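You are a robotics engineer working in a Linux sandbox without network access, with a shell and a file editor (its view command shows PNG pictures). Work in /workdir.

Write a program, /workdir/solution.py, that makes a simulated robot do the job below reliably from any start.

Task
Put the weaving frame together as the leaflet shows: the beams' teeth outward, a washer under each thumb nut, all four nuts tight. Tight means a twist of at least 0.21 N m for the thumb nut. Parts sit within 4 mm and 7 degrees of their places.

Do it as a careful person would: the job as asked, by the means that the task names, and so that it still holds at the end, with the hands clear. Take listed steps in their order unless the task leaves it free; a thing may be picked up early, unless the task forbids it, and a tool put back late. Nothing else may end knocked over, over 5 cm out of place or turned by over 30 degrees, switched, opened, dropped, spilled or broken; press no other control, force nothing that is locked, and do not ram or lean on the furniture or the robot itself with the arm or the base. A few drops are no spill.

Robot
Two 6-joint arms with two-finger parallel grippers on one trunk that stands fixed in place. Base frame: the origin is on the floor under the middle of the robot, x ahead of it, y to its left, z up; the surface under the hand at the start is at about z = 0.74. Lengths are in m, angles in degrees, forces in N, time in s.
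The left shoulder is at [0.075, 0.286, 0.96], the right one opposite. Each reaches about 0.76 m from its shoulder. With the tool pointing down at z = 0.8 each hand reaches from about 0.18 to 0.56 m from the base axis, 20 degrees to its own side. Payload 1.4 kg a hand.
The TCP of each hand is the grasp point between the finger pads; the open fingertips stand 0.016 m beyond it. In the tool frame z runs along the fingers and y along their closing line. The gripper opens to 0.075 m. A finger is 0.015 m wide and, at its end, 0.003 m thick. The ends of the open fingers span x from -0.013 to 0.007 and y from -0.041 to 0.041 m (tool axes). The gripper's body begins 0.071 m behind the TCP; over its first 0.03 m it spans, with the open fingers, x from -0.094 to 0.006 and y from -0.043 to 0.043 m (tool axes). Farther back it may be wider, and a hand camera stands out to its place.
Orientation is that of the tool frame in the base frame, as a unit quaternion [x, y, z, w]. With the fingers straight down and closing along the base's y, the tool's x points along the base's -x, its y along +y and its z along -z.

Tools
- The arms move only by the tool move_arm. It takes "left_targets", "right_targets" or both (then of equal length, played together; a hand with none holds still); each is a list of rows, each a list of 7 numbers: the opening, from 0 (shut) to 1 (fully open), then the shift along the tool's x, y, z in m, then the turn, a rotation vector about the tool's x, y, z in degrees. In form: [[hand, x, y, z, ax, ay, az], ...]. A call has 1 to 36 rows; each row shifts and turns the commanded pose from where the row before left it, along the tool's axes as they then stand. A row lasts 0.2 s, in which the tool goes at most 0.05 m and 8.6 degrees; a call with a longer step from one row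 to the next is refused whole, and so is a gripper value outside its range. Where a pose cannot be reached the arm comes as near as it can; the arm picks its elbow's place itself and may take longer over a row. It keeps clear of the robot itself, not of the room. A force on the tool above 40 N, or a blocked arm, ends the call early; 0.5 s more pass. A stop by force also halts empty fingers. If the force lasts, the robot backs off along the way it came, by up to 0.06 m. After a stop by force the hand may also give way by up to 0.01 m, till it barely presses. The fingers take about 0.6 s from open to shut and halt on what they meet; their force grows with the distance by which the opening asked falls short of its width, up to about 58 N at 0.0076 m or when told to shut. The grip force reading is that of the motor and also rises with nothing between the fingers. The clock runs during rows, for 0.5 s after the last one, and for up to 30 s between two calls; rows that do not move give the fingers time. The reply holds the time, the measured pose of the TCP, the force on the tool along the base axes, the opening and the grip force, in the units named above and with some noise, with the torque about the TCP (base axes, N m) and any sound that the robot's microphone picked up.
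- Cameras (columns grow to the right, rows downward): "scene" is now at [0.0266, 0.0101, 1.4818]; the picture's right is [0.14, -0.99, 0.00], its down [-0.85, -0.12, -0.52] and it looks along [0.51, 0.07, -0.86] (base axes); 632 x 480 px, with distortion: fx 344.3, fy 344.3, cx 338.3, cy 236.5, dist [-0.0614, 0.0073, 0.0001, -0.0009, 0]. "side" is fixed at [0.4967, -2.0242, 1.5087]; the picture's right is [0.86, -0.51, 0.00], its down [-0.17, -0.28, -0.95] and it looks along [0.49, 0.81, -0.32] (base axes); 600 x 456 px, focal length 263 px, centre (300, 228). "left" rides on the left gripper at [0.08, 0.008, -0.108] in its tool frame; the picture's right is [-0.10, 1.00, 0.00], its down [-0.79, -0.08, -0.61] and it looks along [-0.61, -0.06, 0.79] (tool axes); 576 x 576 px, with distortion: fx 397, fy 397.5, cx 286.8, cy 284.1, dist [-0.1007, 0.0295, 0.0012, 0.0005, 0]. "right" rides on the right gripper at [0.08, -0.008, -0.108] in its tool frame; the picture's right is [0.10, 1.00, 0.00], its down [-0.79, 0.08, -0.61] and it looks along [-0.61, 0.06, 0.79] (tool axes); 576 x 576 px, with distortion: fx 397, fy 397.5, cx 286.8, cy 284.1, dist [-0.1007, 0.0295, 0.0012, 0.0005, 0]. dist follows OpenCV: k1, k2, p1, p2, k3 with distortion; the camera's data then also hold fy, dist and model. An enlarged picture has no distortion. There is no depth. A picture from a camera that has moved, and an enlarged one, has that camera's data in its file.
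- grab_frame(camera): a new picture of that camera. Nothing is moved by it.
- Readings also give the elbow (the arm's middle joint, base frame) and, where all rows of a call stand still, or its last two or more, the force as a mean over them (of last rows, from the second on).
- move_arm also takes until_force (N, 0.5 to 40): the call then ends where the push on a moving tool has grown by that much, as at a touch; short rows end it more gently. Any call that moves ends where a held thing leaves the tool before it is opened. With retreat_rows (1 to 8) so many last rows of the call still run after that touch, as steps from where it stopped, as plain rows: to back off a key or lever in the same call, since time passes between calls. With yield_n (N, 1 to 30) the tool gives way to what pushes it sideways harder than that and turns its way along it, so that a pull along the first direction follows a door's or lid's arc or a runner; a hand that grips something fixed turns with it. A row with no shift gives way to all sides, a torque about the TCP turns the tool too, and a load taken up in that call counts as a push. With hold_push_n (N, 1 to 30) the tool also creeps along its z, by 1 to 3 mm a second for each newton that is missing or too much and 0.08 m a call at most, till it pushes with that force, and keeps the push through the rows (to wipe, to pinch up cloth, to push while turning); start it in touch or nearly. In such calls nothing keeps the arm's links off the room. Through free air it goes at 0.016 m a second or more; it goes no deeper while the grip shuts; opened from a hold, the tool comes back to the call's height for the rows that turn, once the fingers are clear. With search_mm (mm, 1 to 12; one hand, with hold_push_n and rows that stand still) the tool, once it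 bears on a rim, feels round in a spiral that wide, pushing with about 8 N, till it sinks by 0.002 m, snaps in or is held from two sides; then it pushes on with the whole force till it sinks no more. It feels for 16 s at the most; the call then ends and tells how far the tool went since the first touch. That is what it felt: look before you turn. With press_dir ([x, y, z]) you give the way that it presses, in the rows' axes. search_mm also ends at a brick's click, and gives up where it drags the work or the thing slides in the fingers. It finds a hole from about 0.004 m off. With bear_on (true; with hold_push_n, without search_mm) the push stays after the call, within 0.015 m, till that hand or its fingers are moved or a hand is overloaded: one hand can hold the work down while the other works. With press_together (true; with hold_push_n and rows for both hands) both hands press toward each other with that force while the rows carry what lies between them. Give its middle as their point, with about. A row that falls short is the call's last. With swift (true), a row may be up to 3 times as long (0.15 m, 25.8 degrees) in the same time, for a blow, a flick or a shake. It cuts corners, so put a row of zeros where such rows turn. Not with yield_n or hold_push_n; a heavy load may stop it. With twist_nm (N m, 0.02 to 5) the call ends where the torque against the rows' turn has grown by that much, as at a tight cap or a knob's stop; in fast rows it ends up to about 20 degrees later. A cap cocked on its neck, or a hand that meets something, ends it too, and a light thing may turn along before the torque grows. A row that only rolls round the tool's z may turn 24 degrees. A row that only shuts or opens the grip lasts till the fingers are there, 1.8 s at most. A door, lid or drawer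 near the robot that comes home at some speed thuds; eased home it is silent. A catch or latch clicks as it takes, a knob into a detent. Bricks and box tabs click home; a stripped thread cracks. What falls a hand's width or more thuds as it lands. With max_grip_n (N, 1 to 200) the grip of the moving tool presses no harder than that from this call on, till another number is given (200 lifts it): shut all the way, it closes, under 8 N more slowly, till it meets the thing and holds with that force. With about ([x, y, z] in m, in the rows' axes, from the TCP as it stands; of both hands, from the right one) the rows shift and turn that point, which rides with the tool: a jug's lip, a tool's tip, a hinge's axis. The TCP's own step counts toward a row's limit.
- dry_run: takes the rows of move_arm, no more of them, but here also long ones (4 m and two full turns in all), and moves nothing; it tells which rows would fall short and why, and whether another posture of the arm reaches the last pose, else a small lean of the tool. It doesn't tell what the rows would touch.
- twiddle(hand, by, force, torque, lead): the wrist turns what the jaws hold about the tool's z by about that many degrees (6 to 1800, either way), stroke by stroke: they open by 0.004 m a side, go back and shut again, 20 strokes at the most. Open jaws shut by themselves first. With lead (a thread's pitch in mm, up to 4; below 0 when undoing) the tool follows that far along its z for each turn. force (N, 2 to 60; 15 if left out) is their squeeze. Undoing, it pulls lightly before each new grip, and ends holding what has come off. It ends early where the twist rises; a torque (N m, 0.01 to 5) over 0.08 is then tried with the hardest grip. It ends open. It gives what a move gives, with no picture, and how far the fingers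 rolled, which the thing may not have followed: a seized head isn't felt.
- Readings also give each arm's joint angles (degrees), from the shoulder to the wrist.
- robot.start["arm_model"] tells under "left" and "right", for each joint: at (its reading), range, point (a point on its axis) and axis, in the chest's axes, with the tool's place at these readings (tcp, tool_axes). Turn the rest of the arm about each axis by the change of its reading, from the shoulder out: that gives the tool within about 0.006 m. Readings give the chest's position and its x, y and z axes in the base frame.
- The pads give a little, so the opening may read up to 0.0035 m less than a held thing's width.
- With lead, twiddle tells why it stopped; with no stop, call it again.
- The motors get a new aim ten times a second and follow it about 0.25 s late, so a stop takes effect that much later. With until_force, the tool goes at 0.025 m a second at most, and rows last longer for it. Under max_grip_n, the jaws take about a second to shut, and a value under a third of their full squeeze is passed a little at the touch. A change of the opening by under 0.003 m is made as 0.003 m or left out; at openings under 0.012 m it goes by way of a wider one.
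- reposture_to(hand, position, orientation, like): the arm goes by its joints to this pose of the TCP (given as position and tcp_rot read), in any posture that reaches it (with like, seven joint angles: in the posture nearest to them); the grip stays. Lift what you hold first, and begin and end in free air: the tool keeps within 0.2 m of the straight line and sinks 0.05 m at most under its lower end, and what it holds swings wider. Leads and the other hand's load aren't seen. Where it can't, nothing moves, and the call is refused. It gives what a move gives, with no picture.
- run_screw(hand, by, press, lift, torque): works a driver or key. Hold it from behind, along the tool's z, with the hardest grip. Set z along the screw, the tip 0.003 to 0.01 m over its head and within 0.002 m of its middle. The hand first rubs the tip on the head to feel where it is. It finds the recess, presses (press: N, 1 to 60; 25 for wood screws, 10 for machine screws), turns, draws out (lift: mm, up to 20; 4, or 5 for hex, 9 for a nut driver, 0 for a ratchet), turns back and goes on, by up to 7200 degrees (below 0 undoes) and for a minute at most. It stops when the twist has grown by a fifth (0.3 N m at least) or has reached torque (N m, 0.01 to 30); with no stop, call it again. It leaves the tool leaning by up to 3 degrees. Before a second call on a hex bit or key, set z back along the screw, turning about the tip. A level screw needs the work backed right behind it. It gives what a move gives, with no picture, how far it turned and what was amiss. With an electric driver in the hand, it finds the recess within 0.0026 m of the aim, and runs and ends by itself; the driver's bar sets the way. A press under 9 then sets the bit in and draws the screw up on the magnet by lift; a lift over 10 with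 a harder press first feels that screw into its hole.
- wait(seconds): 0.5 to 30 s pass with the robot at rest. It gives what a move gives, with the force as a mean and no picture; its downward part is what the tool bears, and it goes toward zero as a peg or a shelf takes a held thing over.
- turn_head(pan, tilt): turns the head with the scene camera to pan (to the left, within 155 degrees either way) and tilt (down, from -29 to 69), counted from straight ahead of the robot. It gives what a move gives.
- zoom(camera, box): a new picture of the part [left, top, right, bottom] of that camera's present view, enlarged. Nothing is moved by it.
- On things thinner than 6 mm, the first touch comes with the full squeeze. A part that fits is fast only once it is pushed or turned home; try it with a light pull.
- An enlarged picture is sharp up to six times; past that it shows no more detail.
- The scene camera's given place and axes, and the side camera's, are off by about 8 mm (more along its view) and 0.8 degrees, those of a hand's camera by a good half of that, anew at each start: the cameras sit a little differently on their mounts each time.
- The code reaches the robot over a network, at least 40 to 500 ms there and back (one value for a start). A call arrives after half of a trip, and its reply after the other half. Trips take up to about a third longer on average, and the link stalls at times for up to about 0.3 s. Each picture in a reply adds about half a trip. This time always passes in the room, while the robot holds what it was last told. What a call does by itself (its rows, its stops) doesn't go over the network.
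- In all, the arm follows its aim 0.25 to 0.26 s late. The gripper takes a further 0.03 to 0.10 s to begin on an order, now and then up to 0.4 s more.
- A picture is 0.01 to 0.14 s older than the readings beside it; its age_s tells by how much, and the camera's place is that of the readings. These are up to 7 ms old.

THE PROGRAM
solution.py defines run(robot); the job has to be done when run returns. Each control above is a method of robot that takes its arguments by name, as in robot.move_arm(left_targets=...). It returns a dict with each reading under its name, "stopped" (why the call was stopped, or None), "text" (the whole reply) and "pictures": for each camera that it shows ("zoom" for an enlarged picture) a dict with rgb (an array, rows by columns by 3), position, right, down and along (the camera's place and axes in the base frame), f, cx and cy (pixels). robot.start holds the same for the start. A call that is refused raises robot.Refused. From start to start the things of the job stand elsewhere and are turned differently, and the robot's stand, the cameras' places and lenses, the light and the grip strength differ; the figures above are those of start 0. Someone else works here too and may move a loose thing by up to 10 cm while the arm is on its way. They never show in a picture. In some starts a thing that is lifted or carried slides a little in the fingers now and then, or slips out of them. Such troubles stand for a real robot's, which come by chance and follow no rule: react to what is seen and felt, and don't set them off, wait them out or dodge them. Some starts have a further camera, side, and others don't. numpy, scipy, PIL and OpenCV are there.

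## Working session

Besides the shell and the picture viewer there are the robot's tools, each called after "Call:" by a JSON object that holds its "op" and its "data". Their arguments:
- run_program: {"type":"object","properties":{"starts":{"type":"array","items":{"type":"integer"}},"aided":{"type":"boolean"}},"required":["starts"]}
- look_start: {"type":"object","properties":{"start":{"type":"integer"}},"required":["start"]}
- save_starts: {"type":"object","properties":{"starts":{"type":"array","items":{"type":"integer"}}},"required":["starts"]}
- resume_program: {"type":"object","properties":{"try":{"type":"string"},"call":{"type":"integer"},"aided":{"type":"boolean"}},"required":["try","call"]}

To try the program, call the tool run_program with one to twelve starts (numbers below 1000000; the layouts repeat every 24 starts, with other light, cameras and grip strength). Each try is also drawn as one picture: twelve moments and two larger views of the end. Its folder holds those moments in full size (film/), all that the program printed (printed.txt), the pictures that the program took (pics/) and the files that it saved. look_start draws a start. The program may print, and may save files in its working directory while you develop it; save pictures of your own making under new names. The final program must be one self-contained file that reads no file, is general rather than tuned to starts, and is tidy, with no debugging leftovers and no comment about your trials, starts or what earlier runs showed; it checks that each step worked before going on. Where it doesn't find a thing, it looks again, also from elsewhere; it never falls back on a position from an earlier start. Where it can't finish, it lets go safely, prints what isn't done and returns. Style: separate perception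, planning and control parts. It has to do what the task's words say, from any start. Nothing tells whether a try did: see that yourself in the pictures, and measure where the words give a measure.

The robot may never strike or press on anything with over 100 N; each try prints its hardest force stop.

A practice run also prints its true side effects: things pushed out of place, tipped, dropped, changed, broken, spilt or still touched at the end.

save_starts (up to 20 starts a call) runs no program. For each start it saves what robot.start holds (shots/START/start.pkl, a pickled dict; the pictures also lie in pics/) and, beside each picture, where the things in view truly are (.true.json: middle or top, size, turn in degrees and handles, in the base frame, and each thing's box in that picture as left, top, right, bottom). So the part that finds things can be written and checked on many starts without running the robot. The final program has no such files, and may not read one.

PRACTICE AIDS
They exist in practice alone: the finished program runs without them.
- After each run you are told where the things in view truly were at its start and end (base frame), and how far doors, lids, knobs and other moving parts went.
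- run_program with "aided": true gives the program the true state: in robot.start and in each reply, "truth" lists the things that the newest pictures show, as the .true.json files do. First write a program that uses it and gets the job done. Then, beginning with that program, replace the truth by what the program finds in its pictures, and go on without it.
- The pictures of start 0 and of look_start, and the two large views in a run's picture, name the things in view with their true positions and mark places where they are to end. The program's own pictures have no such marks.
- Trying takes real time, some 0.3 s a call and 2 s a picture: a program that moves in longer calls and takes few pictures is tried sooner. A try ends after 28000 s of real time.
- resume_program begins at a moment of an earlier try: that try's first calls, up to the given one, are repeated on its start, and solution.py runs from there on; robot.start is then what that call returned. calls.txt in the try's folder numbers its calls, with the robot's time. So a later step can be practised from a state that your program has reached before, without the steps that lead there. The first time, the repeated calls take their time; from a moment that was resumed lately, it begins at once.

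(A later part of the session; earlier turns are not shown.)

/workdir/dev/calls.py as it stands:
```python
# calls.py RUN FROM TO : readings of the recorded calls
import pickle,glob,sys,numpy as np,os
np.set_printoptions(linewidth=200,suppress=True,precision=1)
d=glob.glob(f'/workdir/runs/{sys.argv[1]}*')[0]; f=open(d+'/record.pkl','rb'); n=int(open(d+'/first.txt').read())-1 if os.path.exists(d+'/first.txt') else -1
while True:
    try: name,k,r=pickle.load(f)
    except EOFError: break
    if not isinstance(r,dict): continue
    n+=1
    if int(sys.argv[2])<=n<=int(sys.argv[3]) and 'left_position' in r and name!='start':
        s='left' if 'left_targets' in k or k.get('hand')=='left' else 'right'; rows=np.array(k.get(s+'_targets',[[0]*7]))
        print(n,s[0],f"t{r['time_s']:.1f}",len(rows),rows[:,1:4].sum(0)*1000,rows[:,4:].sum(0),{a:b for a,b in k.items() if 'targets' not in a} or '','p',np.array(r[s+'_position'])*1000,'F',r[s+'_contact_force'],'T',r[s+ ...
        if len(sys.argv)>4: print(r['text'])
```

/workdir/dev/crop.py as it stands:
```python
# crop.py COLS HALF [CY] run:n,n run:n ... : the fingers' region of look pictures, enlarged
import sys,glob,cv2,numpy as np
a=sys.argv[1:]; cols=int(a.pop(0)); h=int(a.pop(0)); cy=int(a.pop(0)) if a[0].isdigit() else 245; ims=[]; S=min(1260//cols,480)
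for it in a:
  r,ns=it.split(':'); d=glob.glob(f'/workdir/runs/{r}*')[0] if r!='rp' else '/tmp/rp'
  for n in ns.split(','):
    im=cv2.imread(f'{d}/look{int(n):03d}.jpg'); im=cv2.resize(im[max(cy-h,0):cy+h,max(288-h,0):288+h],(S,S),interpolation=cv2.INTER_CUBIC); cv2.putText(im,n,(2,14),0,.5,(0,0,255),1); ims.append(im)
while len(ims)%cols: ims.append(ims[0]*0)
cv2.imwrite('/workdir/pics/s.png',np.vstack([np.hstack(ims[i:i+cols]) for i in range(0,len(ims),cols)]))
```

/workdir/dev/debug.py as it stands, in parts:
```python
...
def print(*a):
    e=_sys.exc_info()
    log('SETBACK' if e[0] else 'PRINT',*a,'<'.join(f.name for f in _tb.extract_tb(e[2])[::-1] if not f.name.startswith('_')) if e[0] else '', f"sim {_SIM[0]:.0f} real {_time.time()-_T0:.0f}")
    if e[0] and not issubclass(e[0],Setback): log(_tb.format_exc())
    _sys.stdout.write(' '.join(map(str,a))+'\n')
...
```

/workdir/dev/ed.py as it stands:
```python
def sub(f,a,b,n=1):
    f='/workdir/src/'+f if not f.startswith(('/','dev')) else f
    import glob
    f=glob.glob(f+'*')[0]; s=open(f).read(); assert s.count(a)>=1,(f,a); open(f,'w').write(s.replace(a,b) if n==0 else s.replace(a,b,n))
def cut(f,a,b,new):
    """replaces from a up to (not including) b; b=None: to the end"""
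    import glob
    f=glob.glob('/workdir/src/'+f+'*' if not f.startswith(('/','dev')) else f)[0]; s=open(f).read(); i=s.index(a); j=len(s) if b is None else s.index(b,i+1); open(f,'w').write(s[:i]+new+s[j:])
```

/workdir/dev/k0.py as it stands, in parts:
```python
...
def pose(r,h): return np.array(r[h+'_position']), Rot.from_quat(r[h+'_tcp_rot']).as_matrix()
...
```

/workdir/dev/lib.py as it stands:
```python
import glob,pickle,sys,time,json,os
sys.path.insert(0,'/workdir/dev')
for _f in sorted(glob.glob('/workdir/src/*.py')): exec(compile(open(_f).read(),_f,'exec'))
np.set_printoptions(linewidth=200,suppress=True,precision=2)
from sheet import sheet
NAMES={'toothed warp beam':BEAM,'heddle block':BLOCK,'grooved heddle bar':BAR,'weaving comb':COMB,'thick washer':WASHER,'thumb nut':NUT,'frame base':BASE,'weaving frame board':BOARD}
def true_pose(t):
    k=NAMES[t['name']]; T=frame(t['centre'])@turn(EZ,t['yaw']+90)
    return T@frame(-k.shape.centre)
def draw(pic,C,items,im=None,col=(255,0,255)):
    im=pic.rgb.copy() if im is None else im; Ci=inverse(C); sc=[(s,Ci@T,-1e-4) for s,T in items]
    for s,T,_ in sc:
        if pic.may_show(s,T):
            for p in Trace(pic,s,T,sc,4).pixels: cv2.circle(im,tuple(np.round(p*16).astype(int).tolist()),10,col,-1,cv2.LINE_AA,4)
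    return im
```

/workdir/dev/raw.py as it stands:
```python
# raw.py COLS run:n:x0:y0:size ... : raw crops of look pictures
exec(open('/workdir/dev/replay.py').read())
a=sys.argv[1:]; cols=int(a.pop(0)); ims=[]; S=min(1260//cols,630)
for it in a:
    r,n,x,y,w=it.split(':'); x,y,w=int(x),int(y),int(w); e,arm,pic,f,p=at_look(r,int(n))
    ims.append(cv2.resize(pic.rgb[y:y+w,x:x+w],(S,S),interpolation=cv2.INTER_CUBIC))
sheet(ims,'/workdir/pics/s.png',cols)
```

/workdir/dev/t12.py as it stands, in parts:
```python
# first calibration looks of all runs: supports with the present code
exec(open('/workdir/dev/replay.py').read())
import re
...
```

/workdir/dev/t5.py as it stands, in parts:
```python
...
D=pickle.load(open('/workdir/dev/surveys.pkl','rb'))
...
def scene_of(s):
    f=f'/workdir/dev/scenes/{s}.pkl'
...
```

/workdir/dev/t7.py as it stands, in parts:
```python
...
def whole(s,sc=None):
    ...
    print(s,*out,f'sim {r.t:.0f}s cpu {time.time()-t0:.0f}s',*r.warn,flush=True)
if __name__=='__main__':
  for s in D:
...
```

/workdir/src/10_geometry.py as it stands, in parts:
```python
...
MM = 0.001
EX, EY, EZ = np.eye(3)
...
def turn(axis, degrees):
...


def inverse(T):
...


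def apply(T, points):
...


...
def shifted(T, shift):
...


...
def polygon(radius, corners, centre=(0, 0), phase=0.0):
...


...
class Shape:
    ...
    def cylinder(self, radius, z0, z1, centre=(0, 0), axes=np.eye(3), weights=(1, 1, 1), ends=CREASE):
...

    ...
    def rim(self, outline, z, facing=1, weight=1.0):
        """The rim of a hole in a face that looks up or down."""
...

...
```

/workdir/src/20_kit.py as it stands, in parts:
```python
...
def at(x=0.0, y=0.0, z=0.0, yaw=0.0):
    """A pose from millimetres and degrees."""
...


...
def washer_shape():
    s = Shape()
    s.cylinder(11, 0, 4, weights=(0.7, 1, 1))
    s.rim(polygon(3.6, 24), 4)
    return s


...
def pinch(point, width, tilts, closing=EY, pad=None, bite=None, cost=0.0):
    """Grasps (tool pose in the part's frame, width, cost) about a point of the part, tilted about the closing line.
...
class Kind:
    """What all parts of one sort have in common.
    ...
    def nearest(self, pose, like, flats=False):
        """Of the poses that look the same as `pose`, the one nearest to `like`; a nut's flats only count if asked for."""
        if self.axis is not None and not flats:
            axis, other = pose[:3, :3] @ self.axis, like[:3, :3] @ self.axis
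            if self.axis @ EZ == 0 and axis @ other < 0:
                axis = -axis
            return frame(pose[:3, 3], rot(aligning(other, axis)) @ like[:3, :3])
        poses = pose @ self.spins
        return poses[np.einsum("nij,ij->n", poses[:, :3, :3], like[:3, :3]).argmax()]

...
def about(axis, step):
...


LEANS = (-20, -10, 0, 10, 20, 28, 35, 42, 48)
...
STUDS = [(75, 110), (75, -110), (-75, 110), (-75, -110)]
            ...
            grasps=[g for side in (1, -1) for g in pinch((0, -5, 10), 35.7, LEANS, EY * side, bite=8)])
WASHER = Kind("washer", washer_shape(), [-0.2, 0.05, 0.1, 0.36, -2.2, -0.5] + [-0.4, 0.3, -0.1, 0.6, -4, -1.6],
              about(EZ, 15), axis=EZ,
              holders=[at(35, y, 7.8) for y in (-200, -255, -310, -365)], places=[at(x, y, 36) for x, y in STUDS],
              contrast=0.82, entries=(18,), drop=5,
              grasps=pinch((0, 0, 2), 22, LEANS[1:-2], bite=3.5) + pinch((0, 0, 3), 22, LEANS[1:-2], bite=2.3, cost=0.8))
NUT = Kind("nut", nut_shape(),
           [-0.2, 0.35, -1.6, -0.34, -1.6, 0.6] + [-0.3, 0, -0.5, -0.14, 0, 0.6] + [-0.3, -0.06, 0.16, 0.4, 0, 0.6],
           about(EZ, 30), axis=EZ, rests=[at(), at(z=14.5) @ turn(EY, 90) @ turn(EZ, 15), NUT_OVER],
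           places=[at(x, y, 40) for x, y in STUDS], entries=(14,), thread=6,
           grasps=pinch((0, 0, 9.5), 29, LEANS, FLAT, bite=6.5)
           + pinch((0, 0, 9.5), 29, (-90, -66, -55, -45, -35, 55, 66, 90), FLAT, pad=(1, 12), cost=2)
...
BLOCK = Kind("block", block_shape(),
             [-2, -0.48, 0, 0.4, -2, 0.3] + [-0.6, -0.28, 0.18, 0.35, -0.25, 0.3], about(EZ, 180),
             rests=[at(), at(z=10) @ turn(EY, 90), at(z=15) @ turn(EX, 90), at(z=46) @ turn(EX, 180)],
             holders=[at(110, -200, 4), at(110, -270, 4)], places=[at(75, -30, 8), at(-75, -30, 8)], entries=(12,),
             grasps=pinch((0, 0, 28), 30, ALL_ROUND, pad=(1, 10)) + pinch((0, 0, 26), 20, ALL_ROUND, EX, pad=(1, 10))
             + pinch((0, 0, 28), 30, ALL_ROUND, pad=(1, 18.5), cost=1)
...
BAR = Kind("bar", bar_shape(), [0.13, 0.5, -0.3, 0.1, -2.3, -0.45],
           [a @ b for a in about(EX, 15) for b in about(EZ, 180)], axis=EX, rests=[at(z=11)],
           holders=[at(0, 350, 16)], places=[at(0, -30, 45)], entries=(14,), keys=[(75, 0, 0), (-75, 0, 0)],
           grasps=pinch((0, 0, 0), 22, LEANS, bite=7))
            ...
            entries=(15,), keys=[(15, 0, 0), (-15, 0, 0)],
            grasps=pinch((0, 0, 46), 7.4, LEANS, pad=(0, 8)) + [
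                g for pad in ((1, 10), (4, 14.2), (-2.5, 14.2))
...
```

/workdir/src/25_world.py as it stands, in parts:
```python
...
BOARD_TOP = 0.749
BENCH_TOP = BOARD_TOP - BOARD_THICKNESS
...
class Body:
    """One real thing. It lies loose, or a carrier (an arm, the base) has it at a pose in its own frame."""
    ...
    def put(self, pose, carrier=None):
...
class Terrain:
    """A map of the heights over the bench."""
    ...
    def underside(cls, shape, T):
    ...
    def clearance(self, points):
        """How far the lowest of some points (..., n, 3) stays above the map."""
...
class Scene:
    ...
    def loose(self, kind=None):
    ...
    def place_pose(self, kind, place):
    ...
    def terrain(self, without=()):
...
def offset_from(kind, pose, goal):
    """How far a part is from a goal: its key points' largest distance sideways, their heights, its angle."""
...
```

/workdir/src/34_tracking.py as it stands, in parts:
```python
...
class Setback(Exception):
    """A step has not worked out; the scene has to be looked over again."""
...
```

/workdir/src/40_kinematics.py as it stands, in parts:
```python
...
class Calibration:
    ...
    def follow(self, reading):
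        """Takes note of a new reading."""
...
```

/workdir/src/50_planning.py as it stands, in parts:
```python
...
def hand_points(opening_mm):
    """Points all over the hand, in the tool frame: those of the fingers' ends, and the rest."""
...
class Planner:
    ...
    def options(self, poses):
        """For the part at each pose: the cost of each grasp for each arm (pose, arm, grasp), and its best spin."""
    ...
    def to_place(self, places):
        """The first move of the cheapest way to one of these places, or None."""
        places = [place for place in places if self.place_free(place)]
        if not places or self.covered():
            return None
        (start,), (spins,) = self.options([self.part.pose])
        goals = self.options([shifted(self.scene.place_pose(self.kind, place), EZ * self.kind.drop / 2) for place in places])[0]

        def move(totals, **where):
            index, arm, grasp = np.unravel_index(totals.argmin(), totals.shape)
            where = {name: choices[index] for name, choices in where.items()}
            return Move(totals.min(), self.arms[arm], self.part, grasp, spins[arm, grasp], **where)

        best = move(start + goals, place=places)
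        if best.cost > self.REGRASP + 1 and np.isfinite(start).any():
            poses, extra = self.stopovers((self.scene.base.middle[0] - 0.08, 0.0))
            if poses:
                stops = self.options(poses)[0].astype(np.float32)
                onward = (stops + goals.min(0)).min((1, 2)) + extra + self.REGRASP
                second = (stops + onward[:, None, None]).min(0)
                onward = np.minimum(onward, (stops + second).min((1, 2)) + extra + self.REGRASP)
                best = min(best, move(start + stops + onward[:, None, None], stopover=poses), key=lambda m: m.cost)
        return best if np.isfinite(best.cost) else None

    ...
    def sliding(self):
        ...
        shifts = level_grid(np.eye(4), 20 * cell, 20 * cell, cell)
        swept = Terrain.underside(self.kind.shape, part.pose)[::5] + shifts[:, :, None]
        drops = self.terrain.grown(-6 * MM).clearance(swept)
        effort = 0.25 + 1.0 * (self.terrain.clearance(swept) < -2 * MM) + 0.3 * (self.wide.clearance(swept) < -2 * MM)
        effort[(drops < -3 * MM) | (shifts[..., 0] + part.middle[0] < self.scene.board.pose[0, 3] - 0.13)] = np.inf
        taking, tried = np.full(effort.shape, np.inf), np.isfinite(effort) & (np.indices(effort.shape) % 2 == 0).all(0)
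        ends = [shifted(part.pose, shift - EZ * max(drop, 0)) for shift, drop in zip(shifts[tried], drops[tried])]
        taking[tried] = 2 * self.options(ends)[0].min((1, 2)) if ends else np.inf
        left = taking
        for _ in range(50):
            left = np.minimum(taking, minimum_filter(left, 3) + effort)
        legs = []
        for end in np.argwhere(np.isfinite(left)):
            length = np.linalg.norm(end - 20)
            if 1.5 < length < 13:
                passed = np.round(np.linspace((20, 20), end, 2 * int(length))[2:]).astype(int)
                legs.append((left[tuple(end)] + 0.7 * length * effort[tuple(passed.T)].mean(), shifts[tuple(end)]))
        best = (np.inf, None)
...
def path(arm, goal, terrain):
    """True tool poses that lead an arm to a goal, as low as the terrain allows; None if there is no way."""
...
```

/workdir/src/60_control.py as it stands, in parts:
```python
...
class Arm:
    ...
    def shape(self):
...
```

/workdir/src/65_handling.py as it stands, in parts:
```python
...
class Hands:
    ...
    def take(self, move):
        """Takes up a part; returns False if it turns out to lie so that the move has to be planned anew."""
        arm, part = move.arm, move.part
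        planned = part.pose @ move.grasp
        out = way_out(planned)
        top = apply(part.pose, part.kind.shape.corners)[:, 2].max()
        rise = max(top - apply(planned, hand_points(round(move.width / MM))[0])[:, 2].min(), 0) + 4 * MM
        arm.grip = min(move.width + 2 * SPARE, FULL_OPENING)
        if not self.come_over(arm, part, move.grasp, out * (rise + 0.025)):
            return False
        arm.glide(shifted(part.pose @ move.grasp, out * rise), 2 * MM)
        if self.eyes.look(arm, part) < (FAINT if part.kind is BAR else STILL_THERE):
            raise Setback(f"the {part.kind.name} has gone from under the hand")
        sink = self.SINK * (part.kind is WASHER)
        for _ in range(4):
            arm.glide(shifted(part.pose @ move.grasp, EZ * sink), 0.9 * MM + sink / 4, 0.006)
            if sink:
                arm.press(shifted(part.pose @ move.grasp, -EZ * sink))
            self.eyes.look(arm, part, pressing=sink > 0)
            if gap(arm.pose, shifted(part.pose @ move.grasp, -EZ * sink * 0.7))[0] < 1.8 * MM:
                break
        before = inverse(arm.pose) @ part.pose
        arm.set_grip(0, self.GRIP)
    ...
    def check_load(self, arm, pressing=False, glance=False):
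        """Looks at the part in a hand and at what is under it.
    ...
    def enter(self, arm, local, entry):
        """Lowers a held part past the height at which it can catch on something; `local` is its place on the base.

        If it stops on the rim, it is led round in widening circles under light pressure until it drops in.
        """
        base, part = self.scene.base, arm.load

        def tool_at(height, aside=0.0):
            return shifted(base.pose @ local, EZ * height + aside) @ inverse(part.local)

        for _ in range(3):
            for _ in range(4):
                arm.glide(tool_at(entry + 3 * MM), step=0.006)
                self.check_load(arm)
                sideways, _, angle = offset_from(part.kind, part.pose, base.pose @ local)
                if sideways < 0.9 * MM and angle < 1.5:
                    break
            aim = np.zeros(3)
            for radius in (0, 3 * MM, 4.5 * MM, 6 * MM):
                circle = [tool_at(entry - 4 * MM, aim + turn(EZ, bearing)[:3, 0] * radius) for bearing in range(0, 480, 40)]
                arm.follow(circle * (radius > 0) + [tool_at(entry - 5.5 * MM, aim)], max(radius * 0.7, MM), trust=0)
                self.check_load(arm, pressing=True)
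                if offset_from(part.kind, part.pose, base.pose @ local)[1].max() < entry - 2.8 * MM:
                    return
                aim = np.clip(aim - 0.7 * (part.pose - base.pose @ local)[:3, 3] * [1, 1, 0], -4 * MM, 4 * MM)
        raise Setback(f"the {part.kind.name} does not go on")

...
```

```bash
cd /workdir && python3 - <<'P'
import sys; sys.path.insert(0,'/workdir/dev')
from ed import *
sub('20','''    s.cylinder(11, 0, 4, weights=(0.7, 1, 1))
    s.rim(polygon(3.6, 24), 4)
''','''    s.cylinder(11, -2, 2, weights=(0.7, 1, 1))
    s.rim(polygon(3.6, 24), 2)
    s.rim(polygon(3.6, 24), -2, facing=-1)
''')
cut('20','WASHER = Kind(','NUT = Kind(','''WASHER = Kind("washer", washer_shape(), [-0.2, 0.05, 0.1, 0.36, -2.2, -0.5] + [-0.4, 0.3, -0.1, 0.6, -4, -1.6],
              [a @ b for b in about(EX, 180) for a in about(EZ, 15)], axis=EZ, rests=[at(z=2)],
              holders=[at(35, y, 9.8) for y in (-200, -255, -310, -365)], places=[at(x, y, 38) for x, y in STUDS],
              contrast=0.82, entries=(18,), drop=8,
              grasps=pinch((0, 0, 0), 22, LEANS[1:-2], bite=3.5) + pinch((0, 0, 1), 22, LEANS[1:-2], bite=2.3, cost=0.8)
              + pinch((0, 0, 0), 22, (-55, -45, 45, 55), bite=3.5, cost=3))
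''')
sub('20','''            if self.axis @ EZ == 0 and axis @ other < 0:''','''            if axis @ other < 0 and (self.spins[:, :3, :3] @ self.axis @ self.axis).min() < 0:''')
sub('50','''        goals = self.options([shifted(self.scene.place_pose(self.kind, place), EZ * self.kind.drop / 2) for place in places])[0]
''','''        goals = self.options([self.scene.place_pose(self.kind, place) @ at(z=self.kind.drop / 3 / MM) for place in places])[0]
''')
sub('50','''        left = taking
''','''        if not part.level and not np.isfinite(taking).any():   # it may tip over on the way to any free spot
            taking[effort < 0.3] = 0
        left = taking
''')
sub('65','''        top = apply(part.pose, part.kind.shape.corners)[:, 2].max()
        rise = max(top - apply(planned, hand_points(round(move.width / MM))[0])[:, 2].min(), 0) + 4 * MM
''','''        top = apply(part.pose, part.kind.shape.corners)[:, 2].max()
        ends = apply(planned, hand_points(round(move.width / MM))[0])
        rise = max(top - ends[:, 2].min(), 0) + 4 * MM
        sink = self.SINK * (part.kind is WASHER and self.scene.terrain([part]).clearance(ends) < self.SINK)
''')
sub('65','''        sink = self.SINK * (part.kind is WASHER)
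''','')
P
grep -n "def rim" -A12 src/10_geometry.py; sed -n '/\[7[0-9][0-9]\] MOVE.*comb.*to 0/,/SETBACK/p' runs/034_start51/log.txt | sed 's/  */ /g' | head -40 | cut -c1-130
```

```text
180:    def rim(self, outline, z, facing=1, weight=1.0):
181-        """The rim of a hole in a face that looks up or down."""
182-        points = np.c_[outline, np.full(len(outline), z)]
183-        for a, b in zip(points, np.roll(points, -1, 0)):
184-            self.edge(a, b, EZ * facing, EZ * facing, weight=weight)
185-
186-    def finished(self):
187-        table = np.array(self._edges).reshape(-1, 14)
188-        self.a, self.b, self.first, self.second = (table[:, i:i + 3] for i in (0, 3, 6, 9))
189-        self.round, self.weight = table[:, 12] == self.ROUND, table[:, 13]
190-        self.distinct = ~np.isin(np.arange(len(table)), self._teeth)
191-        self.corners = np.concatenate([s.corners for s in self.solids])
192-        self.centre = (self.corners.min(0) + self.corners.max(0)) / 2
[720] MOVE left comb from [391.2 54.3 786. ] cost 1.0 lean 20 w 0.0074 to 0 t=4234
[724] l232 0.56/1174 b0.8/636 t 0.4/0.1 m 0.85 d 0.4/0.2
[726] l233 0.55/1111 b0.8/574 t 0.3/0.1 m 0.81 d 0.2/0.0
[728] l234 0.56/823 b0.8/338 t 0.4/0.1 m 0.75 d 0.1/0.4
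[731] l235 0.57/825 b0.8/519 t 0.5/0.1 m 0.64 d 0.1/0.7
[733] l236 0.52/1068 b0.8/976 t 1.5/0.2 m 0.71 d 0.3/0.3 P [ 0.7 2.8 38.6] 0.7
[735] l237 0.48/1122 b0.8/1044 t 1.3/0.1 m 0.69 d 0.2/0.2 P [-0.2 -0.6 17.7] 0.4
[737] l238 0.48/1117 b0.8/1040 t 1.9/0.2 m 0.73 d 3.7/0.7 P [ 0. -0.6 18.3] 0.6
[739] l239 0.49/1112 b0.8/1037 t 2.4/0.2 m 0.73 d 0.1/0.1 P [ 0.8 -0.8 18. ] 0.7
[741] l240 0.48/1108 b0.8/1035 t 2.7/0.4 m 0.71 d 0.1/0.0 P [ 1.7 -0.9 17.9] 0.9
[743] l241 0.49/1117 b0.8/1044 t 2.6/0.3 m 0.7 d 0.1/0.0 P [ 2.5 -1. 17.9] 1.2
[745] l242 0.47/1114 b0.7/1039 t 1.0/0.1 m 0.7 d 0.0/0.0 P [ 0.6 -0.7 18. ] 0.5
[747] l243 0.48/1117 b0.8/1040 t 0.2/0.0 m 0.7 d 0.0/0.0 P [ 0.5 -0.9 18. ] 0.1
[749] l244 0.48/1119 b0.7/1043 t 0.4/0.0 m 0.7 d 0.0/0.0 P [ 0.6 -0.9 17.9] 0.2
[751] l245 0.48/1119 b0.8/1041 t 0.5/0.1 m 0.69 d 0.0/0.0 P [ 0.6 -0.9 17.9] 0.3
[753] l246 0.48/1119 b0.7/1044 t 2.1/0.3 m 0.68 d 0.0/0.0 P [ 0.8 -1. 17.8] 0.5
[755] l247 0.48/1122 b0.7/1048 t 1.9/0.3 m 0.69 d 0.0/0.0 P [ 1.6 -0.9 17.7] 0.9
[757] l248 0.49/1106 b0.8/1032 t 1.9/0.3 m 0.7 d 0.0/0.1 P [ 2.3 -0.9 17.7] 1.1
[759] l249 0.49/1102 b0.8/1029 t 1.9/0.2 m 0.7 d 0.0/0.0 P [ 2.8 -0.7 17.5] 1.6
[761] l250 0.48/1114 b0.7/1039 t 0.6/0.1 m 0.7 d 0.0/0.1 P [ 1.2 -0.3 17.7] 0.6
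[763] l251 0.47/1121 b0.7/1046 t 0.3/0.0 m 0.63 d 0.0/0.0 P [ 0.4 0.1 17.7] 0.3
[765] l252 0.49/1108 b0.7/1029 t 2.0/0.1 m 0.63 d 0.0/0.0 P [ 0.8 0.1 17.6] 0.4
[767] l253 0.48/1101 b0.7/1027 t 1.7/0.3 m 0.63 d 0.0/0.1 P [ 1.6 -0. 17.5] 0.7
[769] l254 0.48/1109 b0.7/1033 t 1.4/0.2 m 0.69 d 0.0/0.1 P [ 2.2 -0.2 17.5] 1.0
[771] l255 0.48/1108 b0.8/1033 t 1.7/0.2 m 0.73 d 0.0/0.0 P [ 2.6 -0.3 17.4] 1.2
[771] SETBACK Looking again: the comb does not go on. enter<seat<carry<fill<work sim 1739 real 4515
[784] MOVE left comb from [392.1 123.2 788.6] cost 1.2 lean 12 w 0.051000000000000004 to 0 t=4552
[786] l256 0.50/792 b0.7/563 t 1.3/0.1 m 0.57 d 1.0/0.2
[786] True FOUND AGAIN 3/1 True 0s
[788] l257 0.50/671 b0.7/447 t 0.3/0.0 m 0.76 d 0.2/0.1
[790] l258 0.48/596 b0.7/338 t 0.5/0.1 m 0.71 d 0.1/0.1
[793] l259 0.54/495 b0.7/399 t 0.5/0.0 m 0.79 d 0.1/0.3
[795] l260 0.50/890 b0.7/754 t 2.0/0.4 m 0.62 d 0.2/0.3 P [-2.1 0.7 36.2] 0.3
[797] l261 0.48/905 b0.7/805 t 0.3/0.0 m 0.68 d 0.4/0.5 P [ 0.5 0.1 17.9] 0.4
[799] l262 0.49/885 b0.7/795 t 0.8/0.1 m 0.57 d 0.2/0.2 P [ 0.6 0.1 10.7] 0.5
[801] l263 0.52/813 b0.7/742 t 0.9/0.1 m 0.54 d 0.3/0.4 P [0.6 0.2 0.8] 0.5
[804] l264 0.48/1002 b0.7/732 t 0.6/0.1 m 0.74 d 0.2/0.7
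[813] SURVEY 9s base [530.5 121.8] seated 14
[813] PRINT The weaving frame is put together. sim 1814 real 4627
```

```bash
cd /workdir && python3 dev/raw.py 3 034_start51:236:138:40:300 034_start51:237:138:40:300 034_start51:238:138:40:300 && cp pics/s.png pics/s1.png && python3 dev/crop.py 3 150 190 034_start51:236,237,238 && python3 -c "
import cv2,numpy as np
cv2.imwrite('/workdir/pics/s.png',np.vstack([cv2.imread('/workdir/pics/s1.png'),cv2.imread('/workdir/pics/s.png')]))"; python3 dev/calls.py 034_start51 731 745 | cut -c1-200
```

```text
732 l t1659.6 14 [-128.9  105.    29.2] [ 0.9  1.1 -0.8]  p [524.8 167.4 841.8] F [-0.8, 0.1, 0.8] T [0.04, 0.04, 0.0] o 0.0072 46.8 
734 l t1662.4 4 [ 5.7 -4.9 18.6] [0.1 0.6 0.4]  p [524.5 164.3 821.9] F [1.3, -1.0, 0.3] T [0.01, 0.05, 0.03] o 0.0072 47.4 
736 l t1666.3 9 [1.5 1.1 7.8] [ 0.1  0.3 -0.1]  p [525.1 166.1 817.2] F [-1.7, 0.5, 6.5] T [-0.01, -0.08, 0.02] o 0.0072 47.6 
738 l t1671.8 17 [ 1.5 -0.6  3.6] [-0.  -0.7 -0.1]  p [524.4 165.3 816.1] F [-1.5, 0.5, 13.6] T [-0.04, -0.17, -0.01] o 0.0072 47.8 
740 l t1677.3 17 [ 0.6  0.5 -0.2] [ 0. -0. -0.]  p [525.2 165.  815.5] F [-3.4, 0.8, 10.6] T [0.0, -0.1, -0.01] o 0.0072 47.9 
742 l t1682.9 17 [ 1.1  0.5 -0.3] [ 0.  -0.   0.1]  p [525.7 164.9 815.4] F [-3.3, 0.9, 9.2] T [-0.07, -0.1, 0.0] o 0.0072 48.2 
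744 l t1685.4 2 [-4.  -0.6 -7.8] [-0.  0. -0.]  p [525.  164.5 817.4] F [-5.2, 1.7, -1.2] T [-0.02, 0.0, -0.04] o 0.0072 47.8 
```

View /workdir/pics/s.png

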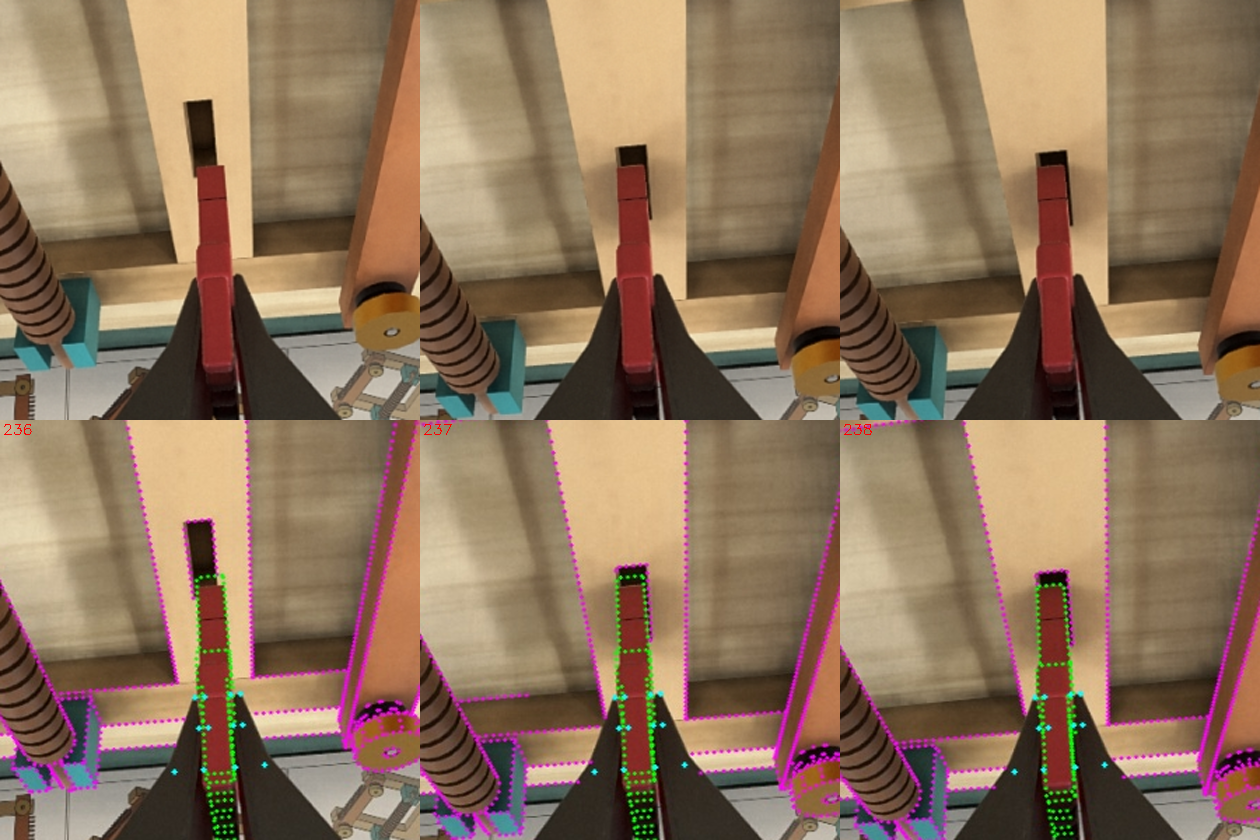

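```bash
cd /workdir && python3 - <<'P'
import sys; sys.path.insert(0,'/workdir/dev')
from ed import *
cut('65','            aim = np.zeros(3)\n','        raise Setback(f"the {part.kind.name} does not go on")','''            aim, rim = np.zeros(3), entry
            for radius in (0, 3 * MM, 4.5 * MM, 6 * MM):
                circle = [tool_at(rim - 3.5 * MM, aim + turn(EZ, bearing)[:3, 0] * radius) for bearing in range(0, 480, 40)]
                arm.follow(circle * (radius > 0) + [tool_at(entry - 5.5 * MM, aim)], max(radius * 0.7, MM), trust=0)
                self.check_load(arm, pressing=True)
                heights = offset_from(part.kind, part.pose, base.pose @ local)[1]
                if heights.max() < entry - 2.8 * MM:
                    return
                aim = np.clip(aim - 0.7 * (part.pose - base.pose @ local)[:3, 3] * [1, 1, 0], -4 * MM, 4 * MM)
                rim = np.clip(heights.mean(), entry, entry + 4 * MM)
''')
sub('20','pinch((0, 0, 46), 7.4, LEANS, pad=(0, 8))','pinch((0, 0, 46), 7.4, LEANS, pad=(0, 8), cost=1)')
P
rm -r dev/scenes; export OMP_NUM_THREADS=1 OPENBLAS_NUM_THREADS=1; dev/all7; cat > /tmp/x.py <<'P'
exec(open('/workdir/dev/t5.py').read().split("if __name__")[0])
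for s in D:
    sc=scene_of(s)[0]; tr=[t for t in D[s]['truth'] if t['name']=='thick washer']
    print(s,len(sc.parts),[round(min(np.linalg.norm(p.middle-t['centre']) for t in tr)*1000,1) for p in sc.loose(WASHER)],[p.level for p in sc.loose(WASHER)])
P
python3 /tmp/x.py
```

```text
0 beL10>s(16) beL20>s(10) waR0>s(12) waL28>0(4) blR31>s(4) waR35>2(5) nuR35>1(4) Tl90 Tl120 Tr120 Tr60 blR45>0(7) blR24>1(1) baL28>0(2) coR48>0(9) sim 1062s cpu 15s
1 beL10>s(9) waL35>1(6) waR20>s(11) nuR0>s(6) Tl90 Tr30 Tl120 Tr90 blL35>0(3) blR43SLIDE[-9  0] blR20SLIDE[-2 -1] blR42>1(13) baL20>0(1) coR28>s(11) coL0>0(0) sim 1079s cpu 16s
3 beL0>s(11) waL35>0(6) waR35>1(7) waR20>s(11) nuL42>1(4) Tl90 Tl120 Tr60 Tr120 blR12>s(10) blL35>0(3) blR28SLIDE[-6 -2] blR45>s(12) blL0>1(0) baL20>0(1) coR28>s(11) coL0>0(0) sim 1083s cpu 15s
4 beL0>s(14) beR0>s(8) waR0>s(10) Tl90 Tr120 Tl120 Tr90 blR35>0(5) blR41>s(10) blL0>1(0) baL10>0(1) coR42>0(7) sim 1012s cpu 15s
6 beL0>s(10) waL35>0(6) waR35>1(7) waR20>s(11) nuR29>1(4) nuR48>2(7) Tl90 Tr60 Tl120 Tr120 blL35>0(4) blR35>1(3) baL20>0(1) coR28>s(11) coL0>0(0) sim 987s cpu 13s
7 beL10>s(19) beL10>s(12) waL35>0(6) waR35>1(7) waR20>s(11) nuL42>1(4) nuR48>2(7) Tl90 Tl120 Tr120 Tr60 blR45>s(26) blR35>0(10) coR28>s(6) blR37>s(20) blR35>1(6) baL23>0(1) coL45>0(6) sim 1041s cpu 17s
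8 beL10>s(8) blR4>s(4) Tl120 Tr60 Tr120 Tl120 blL0>0(0) blR35>1(7) baL1>0(0) coR0>s(6) coL0>0(0) sim 994s cpu 16s
10 beL42>0(6) beL0>s(8) waR0>s(12) waL28>0(4) nuL42>0(5) Tr60 Tl120 Tr120 Tl90 blR45>0(5) blR24>1(1) baL28>0(3) coR42>0(6) sim 992s cpu 12s
26 beL10>s(7) waR35>0(5) Tl120 Tr120 Tr120 Tl120 blR24>0(1) blR0>1(0) baL10>0(0) coR24>0(1) sim 882s cpu 11s
29 beL0>s(8) waR0>s(9) Tl120 Tl120 Tr120 Tr60 blL35>0(3) blR35>1(3) baL0>0(0) coR20>s(9) coL0>0(0) sim 1028s cpu 14s
33 beL28>0(9) beL0>s(9) waR0>s(12) waL28>0(4) waR35>2(5) nuR35>1(4) nuR42>2(4) Tl90 Tr60 Tl120 Tr120 blL35>0(6) blR24>1(1) baL20>0(2) coR48>0(9) sim 987s cpu 14s
35 beL35>0(4) beL0>s(8) waR0>s(10) Tr120 Tl90 Tr90 Tl120 blR35>0(3) blR24>1(1) baL20>0(1) coR28>0(5) sim 964s cpu 12s
0 14 [np.float64(0.5), np.float64(0.4), np.float64(0.5), np.float64(0.8)] [True, True, True, True]
1 14 [np.float64(0.4), np.float64(0.5), np.float64(0.3), np.float64(0.4)] [True, True, True, True]
3 14 [np.float64(0.5), np.float64(0.5), np.float64(0.4), np.float64(0.4)] [True, True, True, True]
4 14 [np.float64(0.4), np.float64(0.3), np.float64(0.3), np.float64(0.5)] [True, True, True, True]
6 14 [np.float64(0.5), np.float64(0.4), np.float64(0.5), np.float64(0.4)] [True, True, True, True]
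7 14 [np.float64(0.5), np.float64(0.4), np.float64(0.4), np.float64(0.4)] [True, True, True, True]
8 14 [np.float64(0.3), np.float64(0.4), np.float64(0.5), np.float64(0.6)] [True, True, True, True]
10 14 [np.float64(0.3), np.float64(0.4), np.float64(0.4), np.float64(0.4)] [True, True, True, True]
26 14 [np.float64(0.4), np.float64(0.3), np.float64(0.3), np.float64(0.4)] [True, True, True, True]
29 14 [np.float64(0.4), np.float64(0.4), np.float64(0.4), np.float64(0.5)] [True, True, True, True]
33 14 [np.float64(0.3), np.float64(0.4), np.float64(0.4), np.float64(0.4)] [True, True, True, True]
35 14 [np.float64(0.4), np.float64(0.3), np.float64(0.3), np.float64(0.3)] [True, True, True, True]
```

```bash
cd /workdir && cat dev/t8.py | cut -c1-220; cat > /tmp/x.py <<'P'
exec(open('/workdir/dev/t5.py').read().split("if __name__")[0])
np.set_printoptions(precision=0)
for s in D:
    sc=scene_of(s)[0]; B=inverse(sc.board.pose)
    print(s,sc.board.pose[:2,3]*1000,*[f"{p.kind.name[:2]}{apply(B,p.middle)*1000}{'' if p.level else '~'}" for p in sc.loose() if p.kind in(BLOCK,BAR,NUT)])
P
python3 /tmp/x.py | sed 's/  */ /g; s/\. / /g; s/\.\]/]/g; s/\[ /[/g'
```

```text
# flipped and sideways nuts in the fake robot
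exec(open('/workdir/dev/t7.py').read().split("if __name__")[0])
_todo=Job.to_do
Job.to_do=lambda self:[s for s in _todo(self) if isinstance(s,Kind) and s in (BEAM,WASHER,NUT)]
for s in map(int,sys.argv[1:]):
    sc=scene_of(s)[0]; nuts=[n for n in sc.loose(NUT) if n.level]
    for n,k in zip(nuts,(2,1,2)):
        T=n.pose@turn(EZ,40*k)@NUT.rests[k]; T[:2,3]+=(n.middle-apply(T,NUT.shape.centre))[:2]; n.put(T)
    whole(s,sc)
0 [510 70] bl[-102 -353 23] bl[62 -194 18]~ ba[64 416 11] nu[-142 -177 7] nu[-128 -233 7] nu[-15 -273 7] nu[-130 -296 7]
1 [510 170] bl[-118 -325 23] bl[139 -438 4]~ ba[-38 416 11] nu[-74 -198 7] nu[-21 -258 7] nu[-26 -384 7] nu[-135 -405 7]
3 [510 120] bl[28 -408 23] bl[61 -443 1] ba[-57 396 11] nu[-117 -179 7] nu[-54 -164 7] nu[-108 -297 7] nu[-31 -346 7]
4 [460 70] bl[150 -289 23] bl[63 -172 12]~ ba[-84 395 11] nu[-139 -194 7] nu[-129 -270 7] nu[51 -410 7] nu[-118 -377 7]
6 [510 120] bl[110 -270 27] bl[-29 -235 23] ba[5 408 11] nu[-87 -165 7] nu[28 -429 -0]~ nu[-15 -350 7] nu[-136 -373 7]
7 [510 120] bl[129 -145 10] bl[173 -403 4]~ ba[-47 386 13]~ nu[-115 -216 7] nu[13 -415 7] nu[-109 -386 7] nu[-138 -323 7]
8 [410 170] bl[-131 -184 23] bl[57 -293 18]~ ba[-9 380 11] nu[-142 -265 7] nu[-125 -332 7] nu[-8 -344 7] nu[-81 -429 2]~
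10 [510 20] bl[-7 -415 23] bl[70 -276 23] ba[77 398 11] nu[-83 -185 7] nu[50 -413 7] nu[-86 -400 7] nu[-129 -262 7]
26 [410 20] bl[18 -404 23] bl[99 -411 23] ba[-26 400 11] nu[-35 -209 7] nu[-4 -162 7] nu[-107 -388 7] nu[-126 -310 7]
29 [460 170] bl[-68 -378 23] bl[104 -161 23] ba[-69 413 11] nu[-114 -289 7] nu[-93 -220 7] nu[-12 -319 7] nu[-127 -161 7]
33 [510 70] bl[-93 -324 23] bl[-16 -158 23] ba[-52 409 11] nu[-49 -216 7] nu[-109 -264 7] nu[3 -413 7] nu[-128 -407 7]
35 [460 20] bl[110 -200 27] bl[-27 -304 23] ba[19 380 11] nu[-37 -223 7] nu[-144 -237 7] nu[-12 -368 7] nu[-112 -337 7]
```

```bash
cd /workdir && cat > dev/mc.py <<'P'
# mc.py FROM TO: whole jobs in the kinematic fake on random layouts
exec(open('/workdir/dev/t7.py').read().split("if __name__")[0])
POOL={k:[] for k in(BLOCK,NUT,BAR)}
for s in D:
    sc=scene_of(s)[0]
    for p in sc.loose():
        if p.kind in POOL and not(p.level and abs(p.pose[2,3]-BOARD_TOP-p.kind.rests[0][2,3])<.001): POOL[p.kind].append((inverse(sc.board.pose)@p.pose,p.level))
def random_scene(seed):
    g=np.random.default_rng(seed); sc=scene_of(g.choice(list(D)))[0]
    new=np.array([g.choice([.41,.46,.51,.51]),g.choice([.02,.07,.12,.17]),BOARD_TOP]); d=new-sc.board.pose[:3,3]
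    for b in [sc.board,sc.base]+sc.parts: b.put(shifted(b.pose,d))
    h=sc.surroundings.heights; trunk=h>1.2; h=np.roll(np.where(trunk,BENCH_TOP,h),np.round(d[:2]/Terrain.CELL).astype(int),(0,1)); sc.surroundings=Terrain(np.where(trunk,1.3,h).astype(np.float32))
    sc.parts=[p for p in sc.parts if p.kind not in POOL]
    for k in (BAR,BLOCK,BLOCK,NUT,NUT,NUT,NUT):
        t=sc.terrain()
        for _ in range(500):
            if g.random()<{BAR:.08,BLOCK:.3,NUT:.05}[k]: T,level=POOL[k][g.integers(len(POOL[k]))]; T=sc.board.pose@T; pool=True
            else:
                x,y=(g.uniform(-90,90),g.uniform(378,418)) if k is BAR else (g.uniform(-145,150 if k is BLOCK else 70),g.uniform(-418,-158))
                T,level,pool=sc.board.pose@at(x,y,0,g.uniform(0,360))@k.rests[0],True,False
            b=Body(k,T,level); u=Terrain.underside(k.shape,T)
            if t.clearance(u)>(-.005 if pool else -.0005) and all(np.linalg.norm(b.middle-p.middle)>(.055 if p.kind in POOL else .03) for p in sc.parts): break
        sc.parts.append(b)
    return sc
if __name__=='__main__':
  for seed in (range(int(sys.argv[1]),int(sys.argv[2])) if len(sys.argv)==3 else map(int,sys.argv[2:])):
    os.environ['ADV']='5' if seed%2 else ''
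    sc=random_scene(seed); whole(f'{seed} {np.round(sc.board.pose[:2,3]*100).astype(int)}',sc)
P
export OMP_NUM_THREADS=1 OPENBLAS_NUM_THREADS=1; (timeout 560 python3 dev/mc.py 0 32 > /tmp/o1 2>&1 & timeout 560 python3 dev/mc.py 32 64 > /tmp/o2 2>&1; wait); cat /tmp/o1 /tmp/o2 | wc -l; cat /tmp/o1 /tmp/o2 | grep -E "SETBACK|limit|Error" | sed -E 's/(be|wa|nu)[LR][0-9]+>[0-9]\([0-3]\) //g' | cut -c1-330
```

```text
60
21 [51  7] blR42SLIDE[2 0] blR47SLIDE[0 3] blR49SLIDE[-1  3] blL49SLIDE[ 2 -1] beL35>0(4) beL0>s(9) waR35>1(4) waR10>s(12) waL28>0(4) waR10>s(10) nuR1>1(4) nuL42>0(5) nuR42>2(5) Tl120 Tr120 Tl90 Tr60 blL35>0(7) blL52SLIDE[ 0 -2] SETBACK no block can be taken to its place sim 974s cpu 47s
```

```bash
cd /workdir; ls; ls src dev; wc -l src/*.py
```

```text
dev
pics
runs
shots
solution.py
src
start0
dev:
L
R
__pycache__
adverse.pkl
advsave.py
all7
ba.py
barends.py
bp.py
build.sh
c1.py
cal11.pkl
cal2.pkl
cal5.pkl
cal9.pkl
calls.py
crop.py
debug.py
ed.py
f1.py
f2.py
fake.py
g1.py
k0.py
lib.py
m1.pkl
m1.py
m2.pkl
m2.py
m3.py
m4.py
m5.py
m6.py
m7.py
m8.py
main1.py
margins.py
marks
marks.py
mc.py
meas.py
mos.py
mounts.py
mounts2.py
movedbase.py
plot.py
presses.py
raw.py
relook.py
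replay.py
rerun.py
reshape.py
resnap.py
resume.txt
resurvey.py
s1.py
scenes
sheet.py
slid.py
surveys.pkl
t1.py
t10.py
t11.py
t12.py
t2.py
t3.py
t4.py
t5.py
t6.py
t7.py
t8.py
t9.py
why.py
wobble.py
x1.py
x2.py
x3.py
x4.py
x5.py
x6.py
x7.py

src:
00_head.py
10_geometry.py
20_kit.py
25_world.py
30_vision.py
32_finding.py
34_tracking.py
40_kinematics.py
50_planning.py
60_control.py
65_handling.py
67_screwing.py
70_job.py
    11 src/00_head.py
   197 src/10_geometry.py
   228 src/20_kit.py
   137 src/25_world.py
   315 src/30_vision.py
   236 src/32_finding.py
   264 src/34_tracking.py
   152 src/40_kinematics.py
   345 src/50_planning.py
    94 src/60_control.py
   258 src/65_handling.py
   134 src/67_screwing.py
    89 src/70_job.py
  2460 total
```

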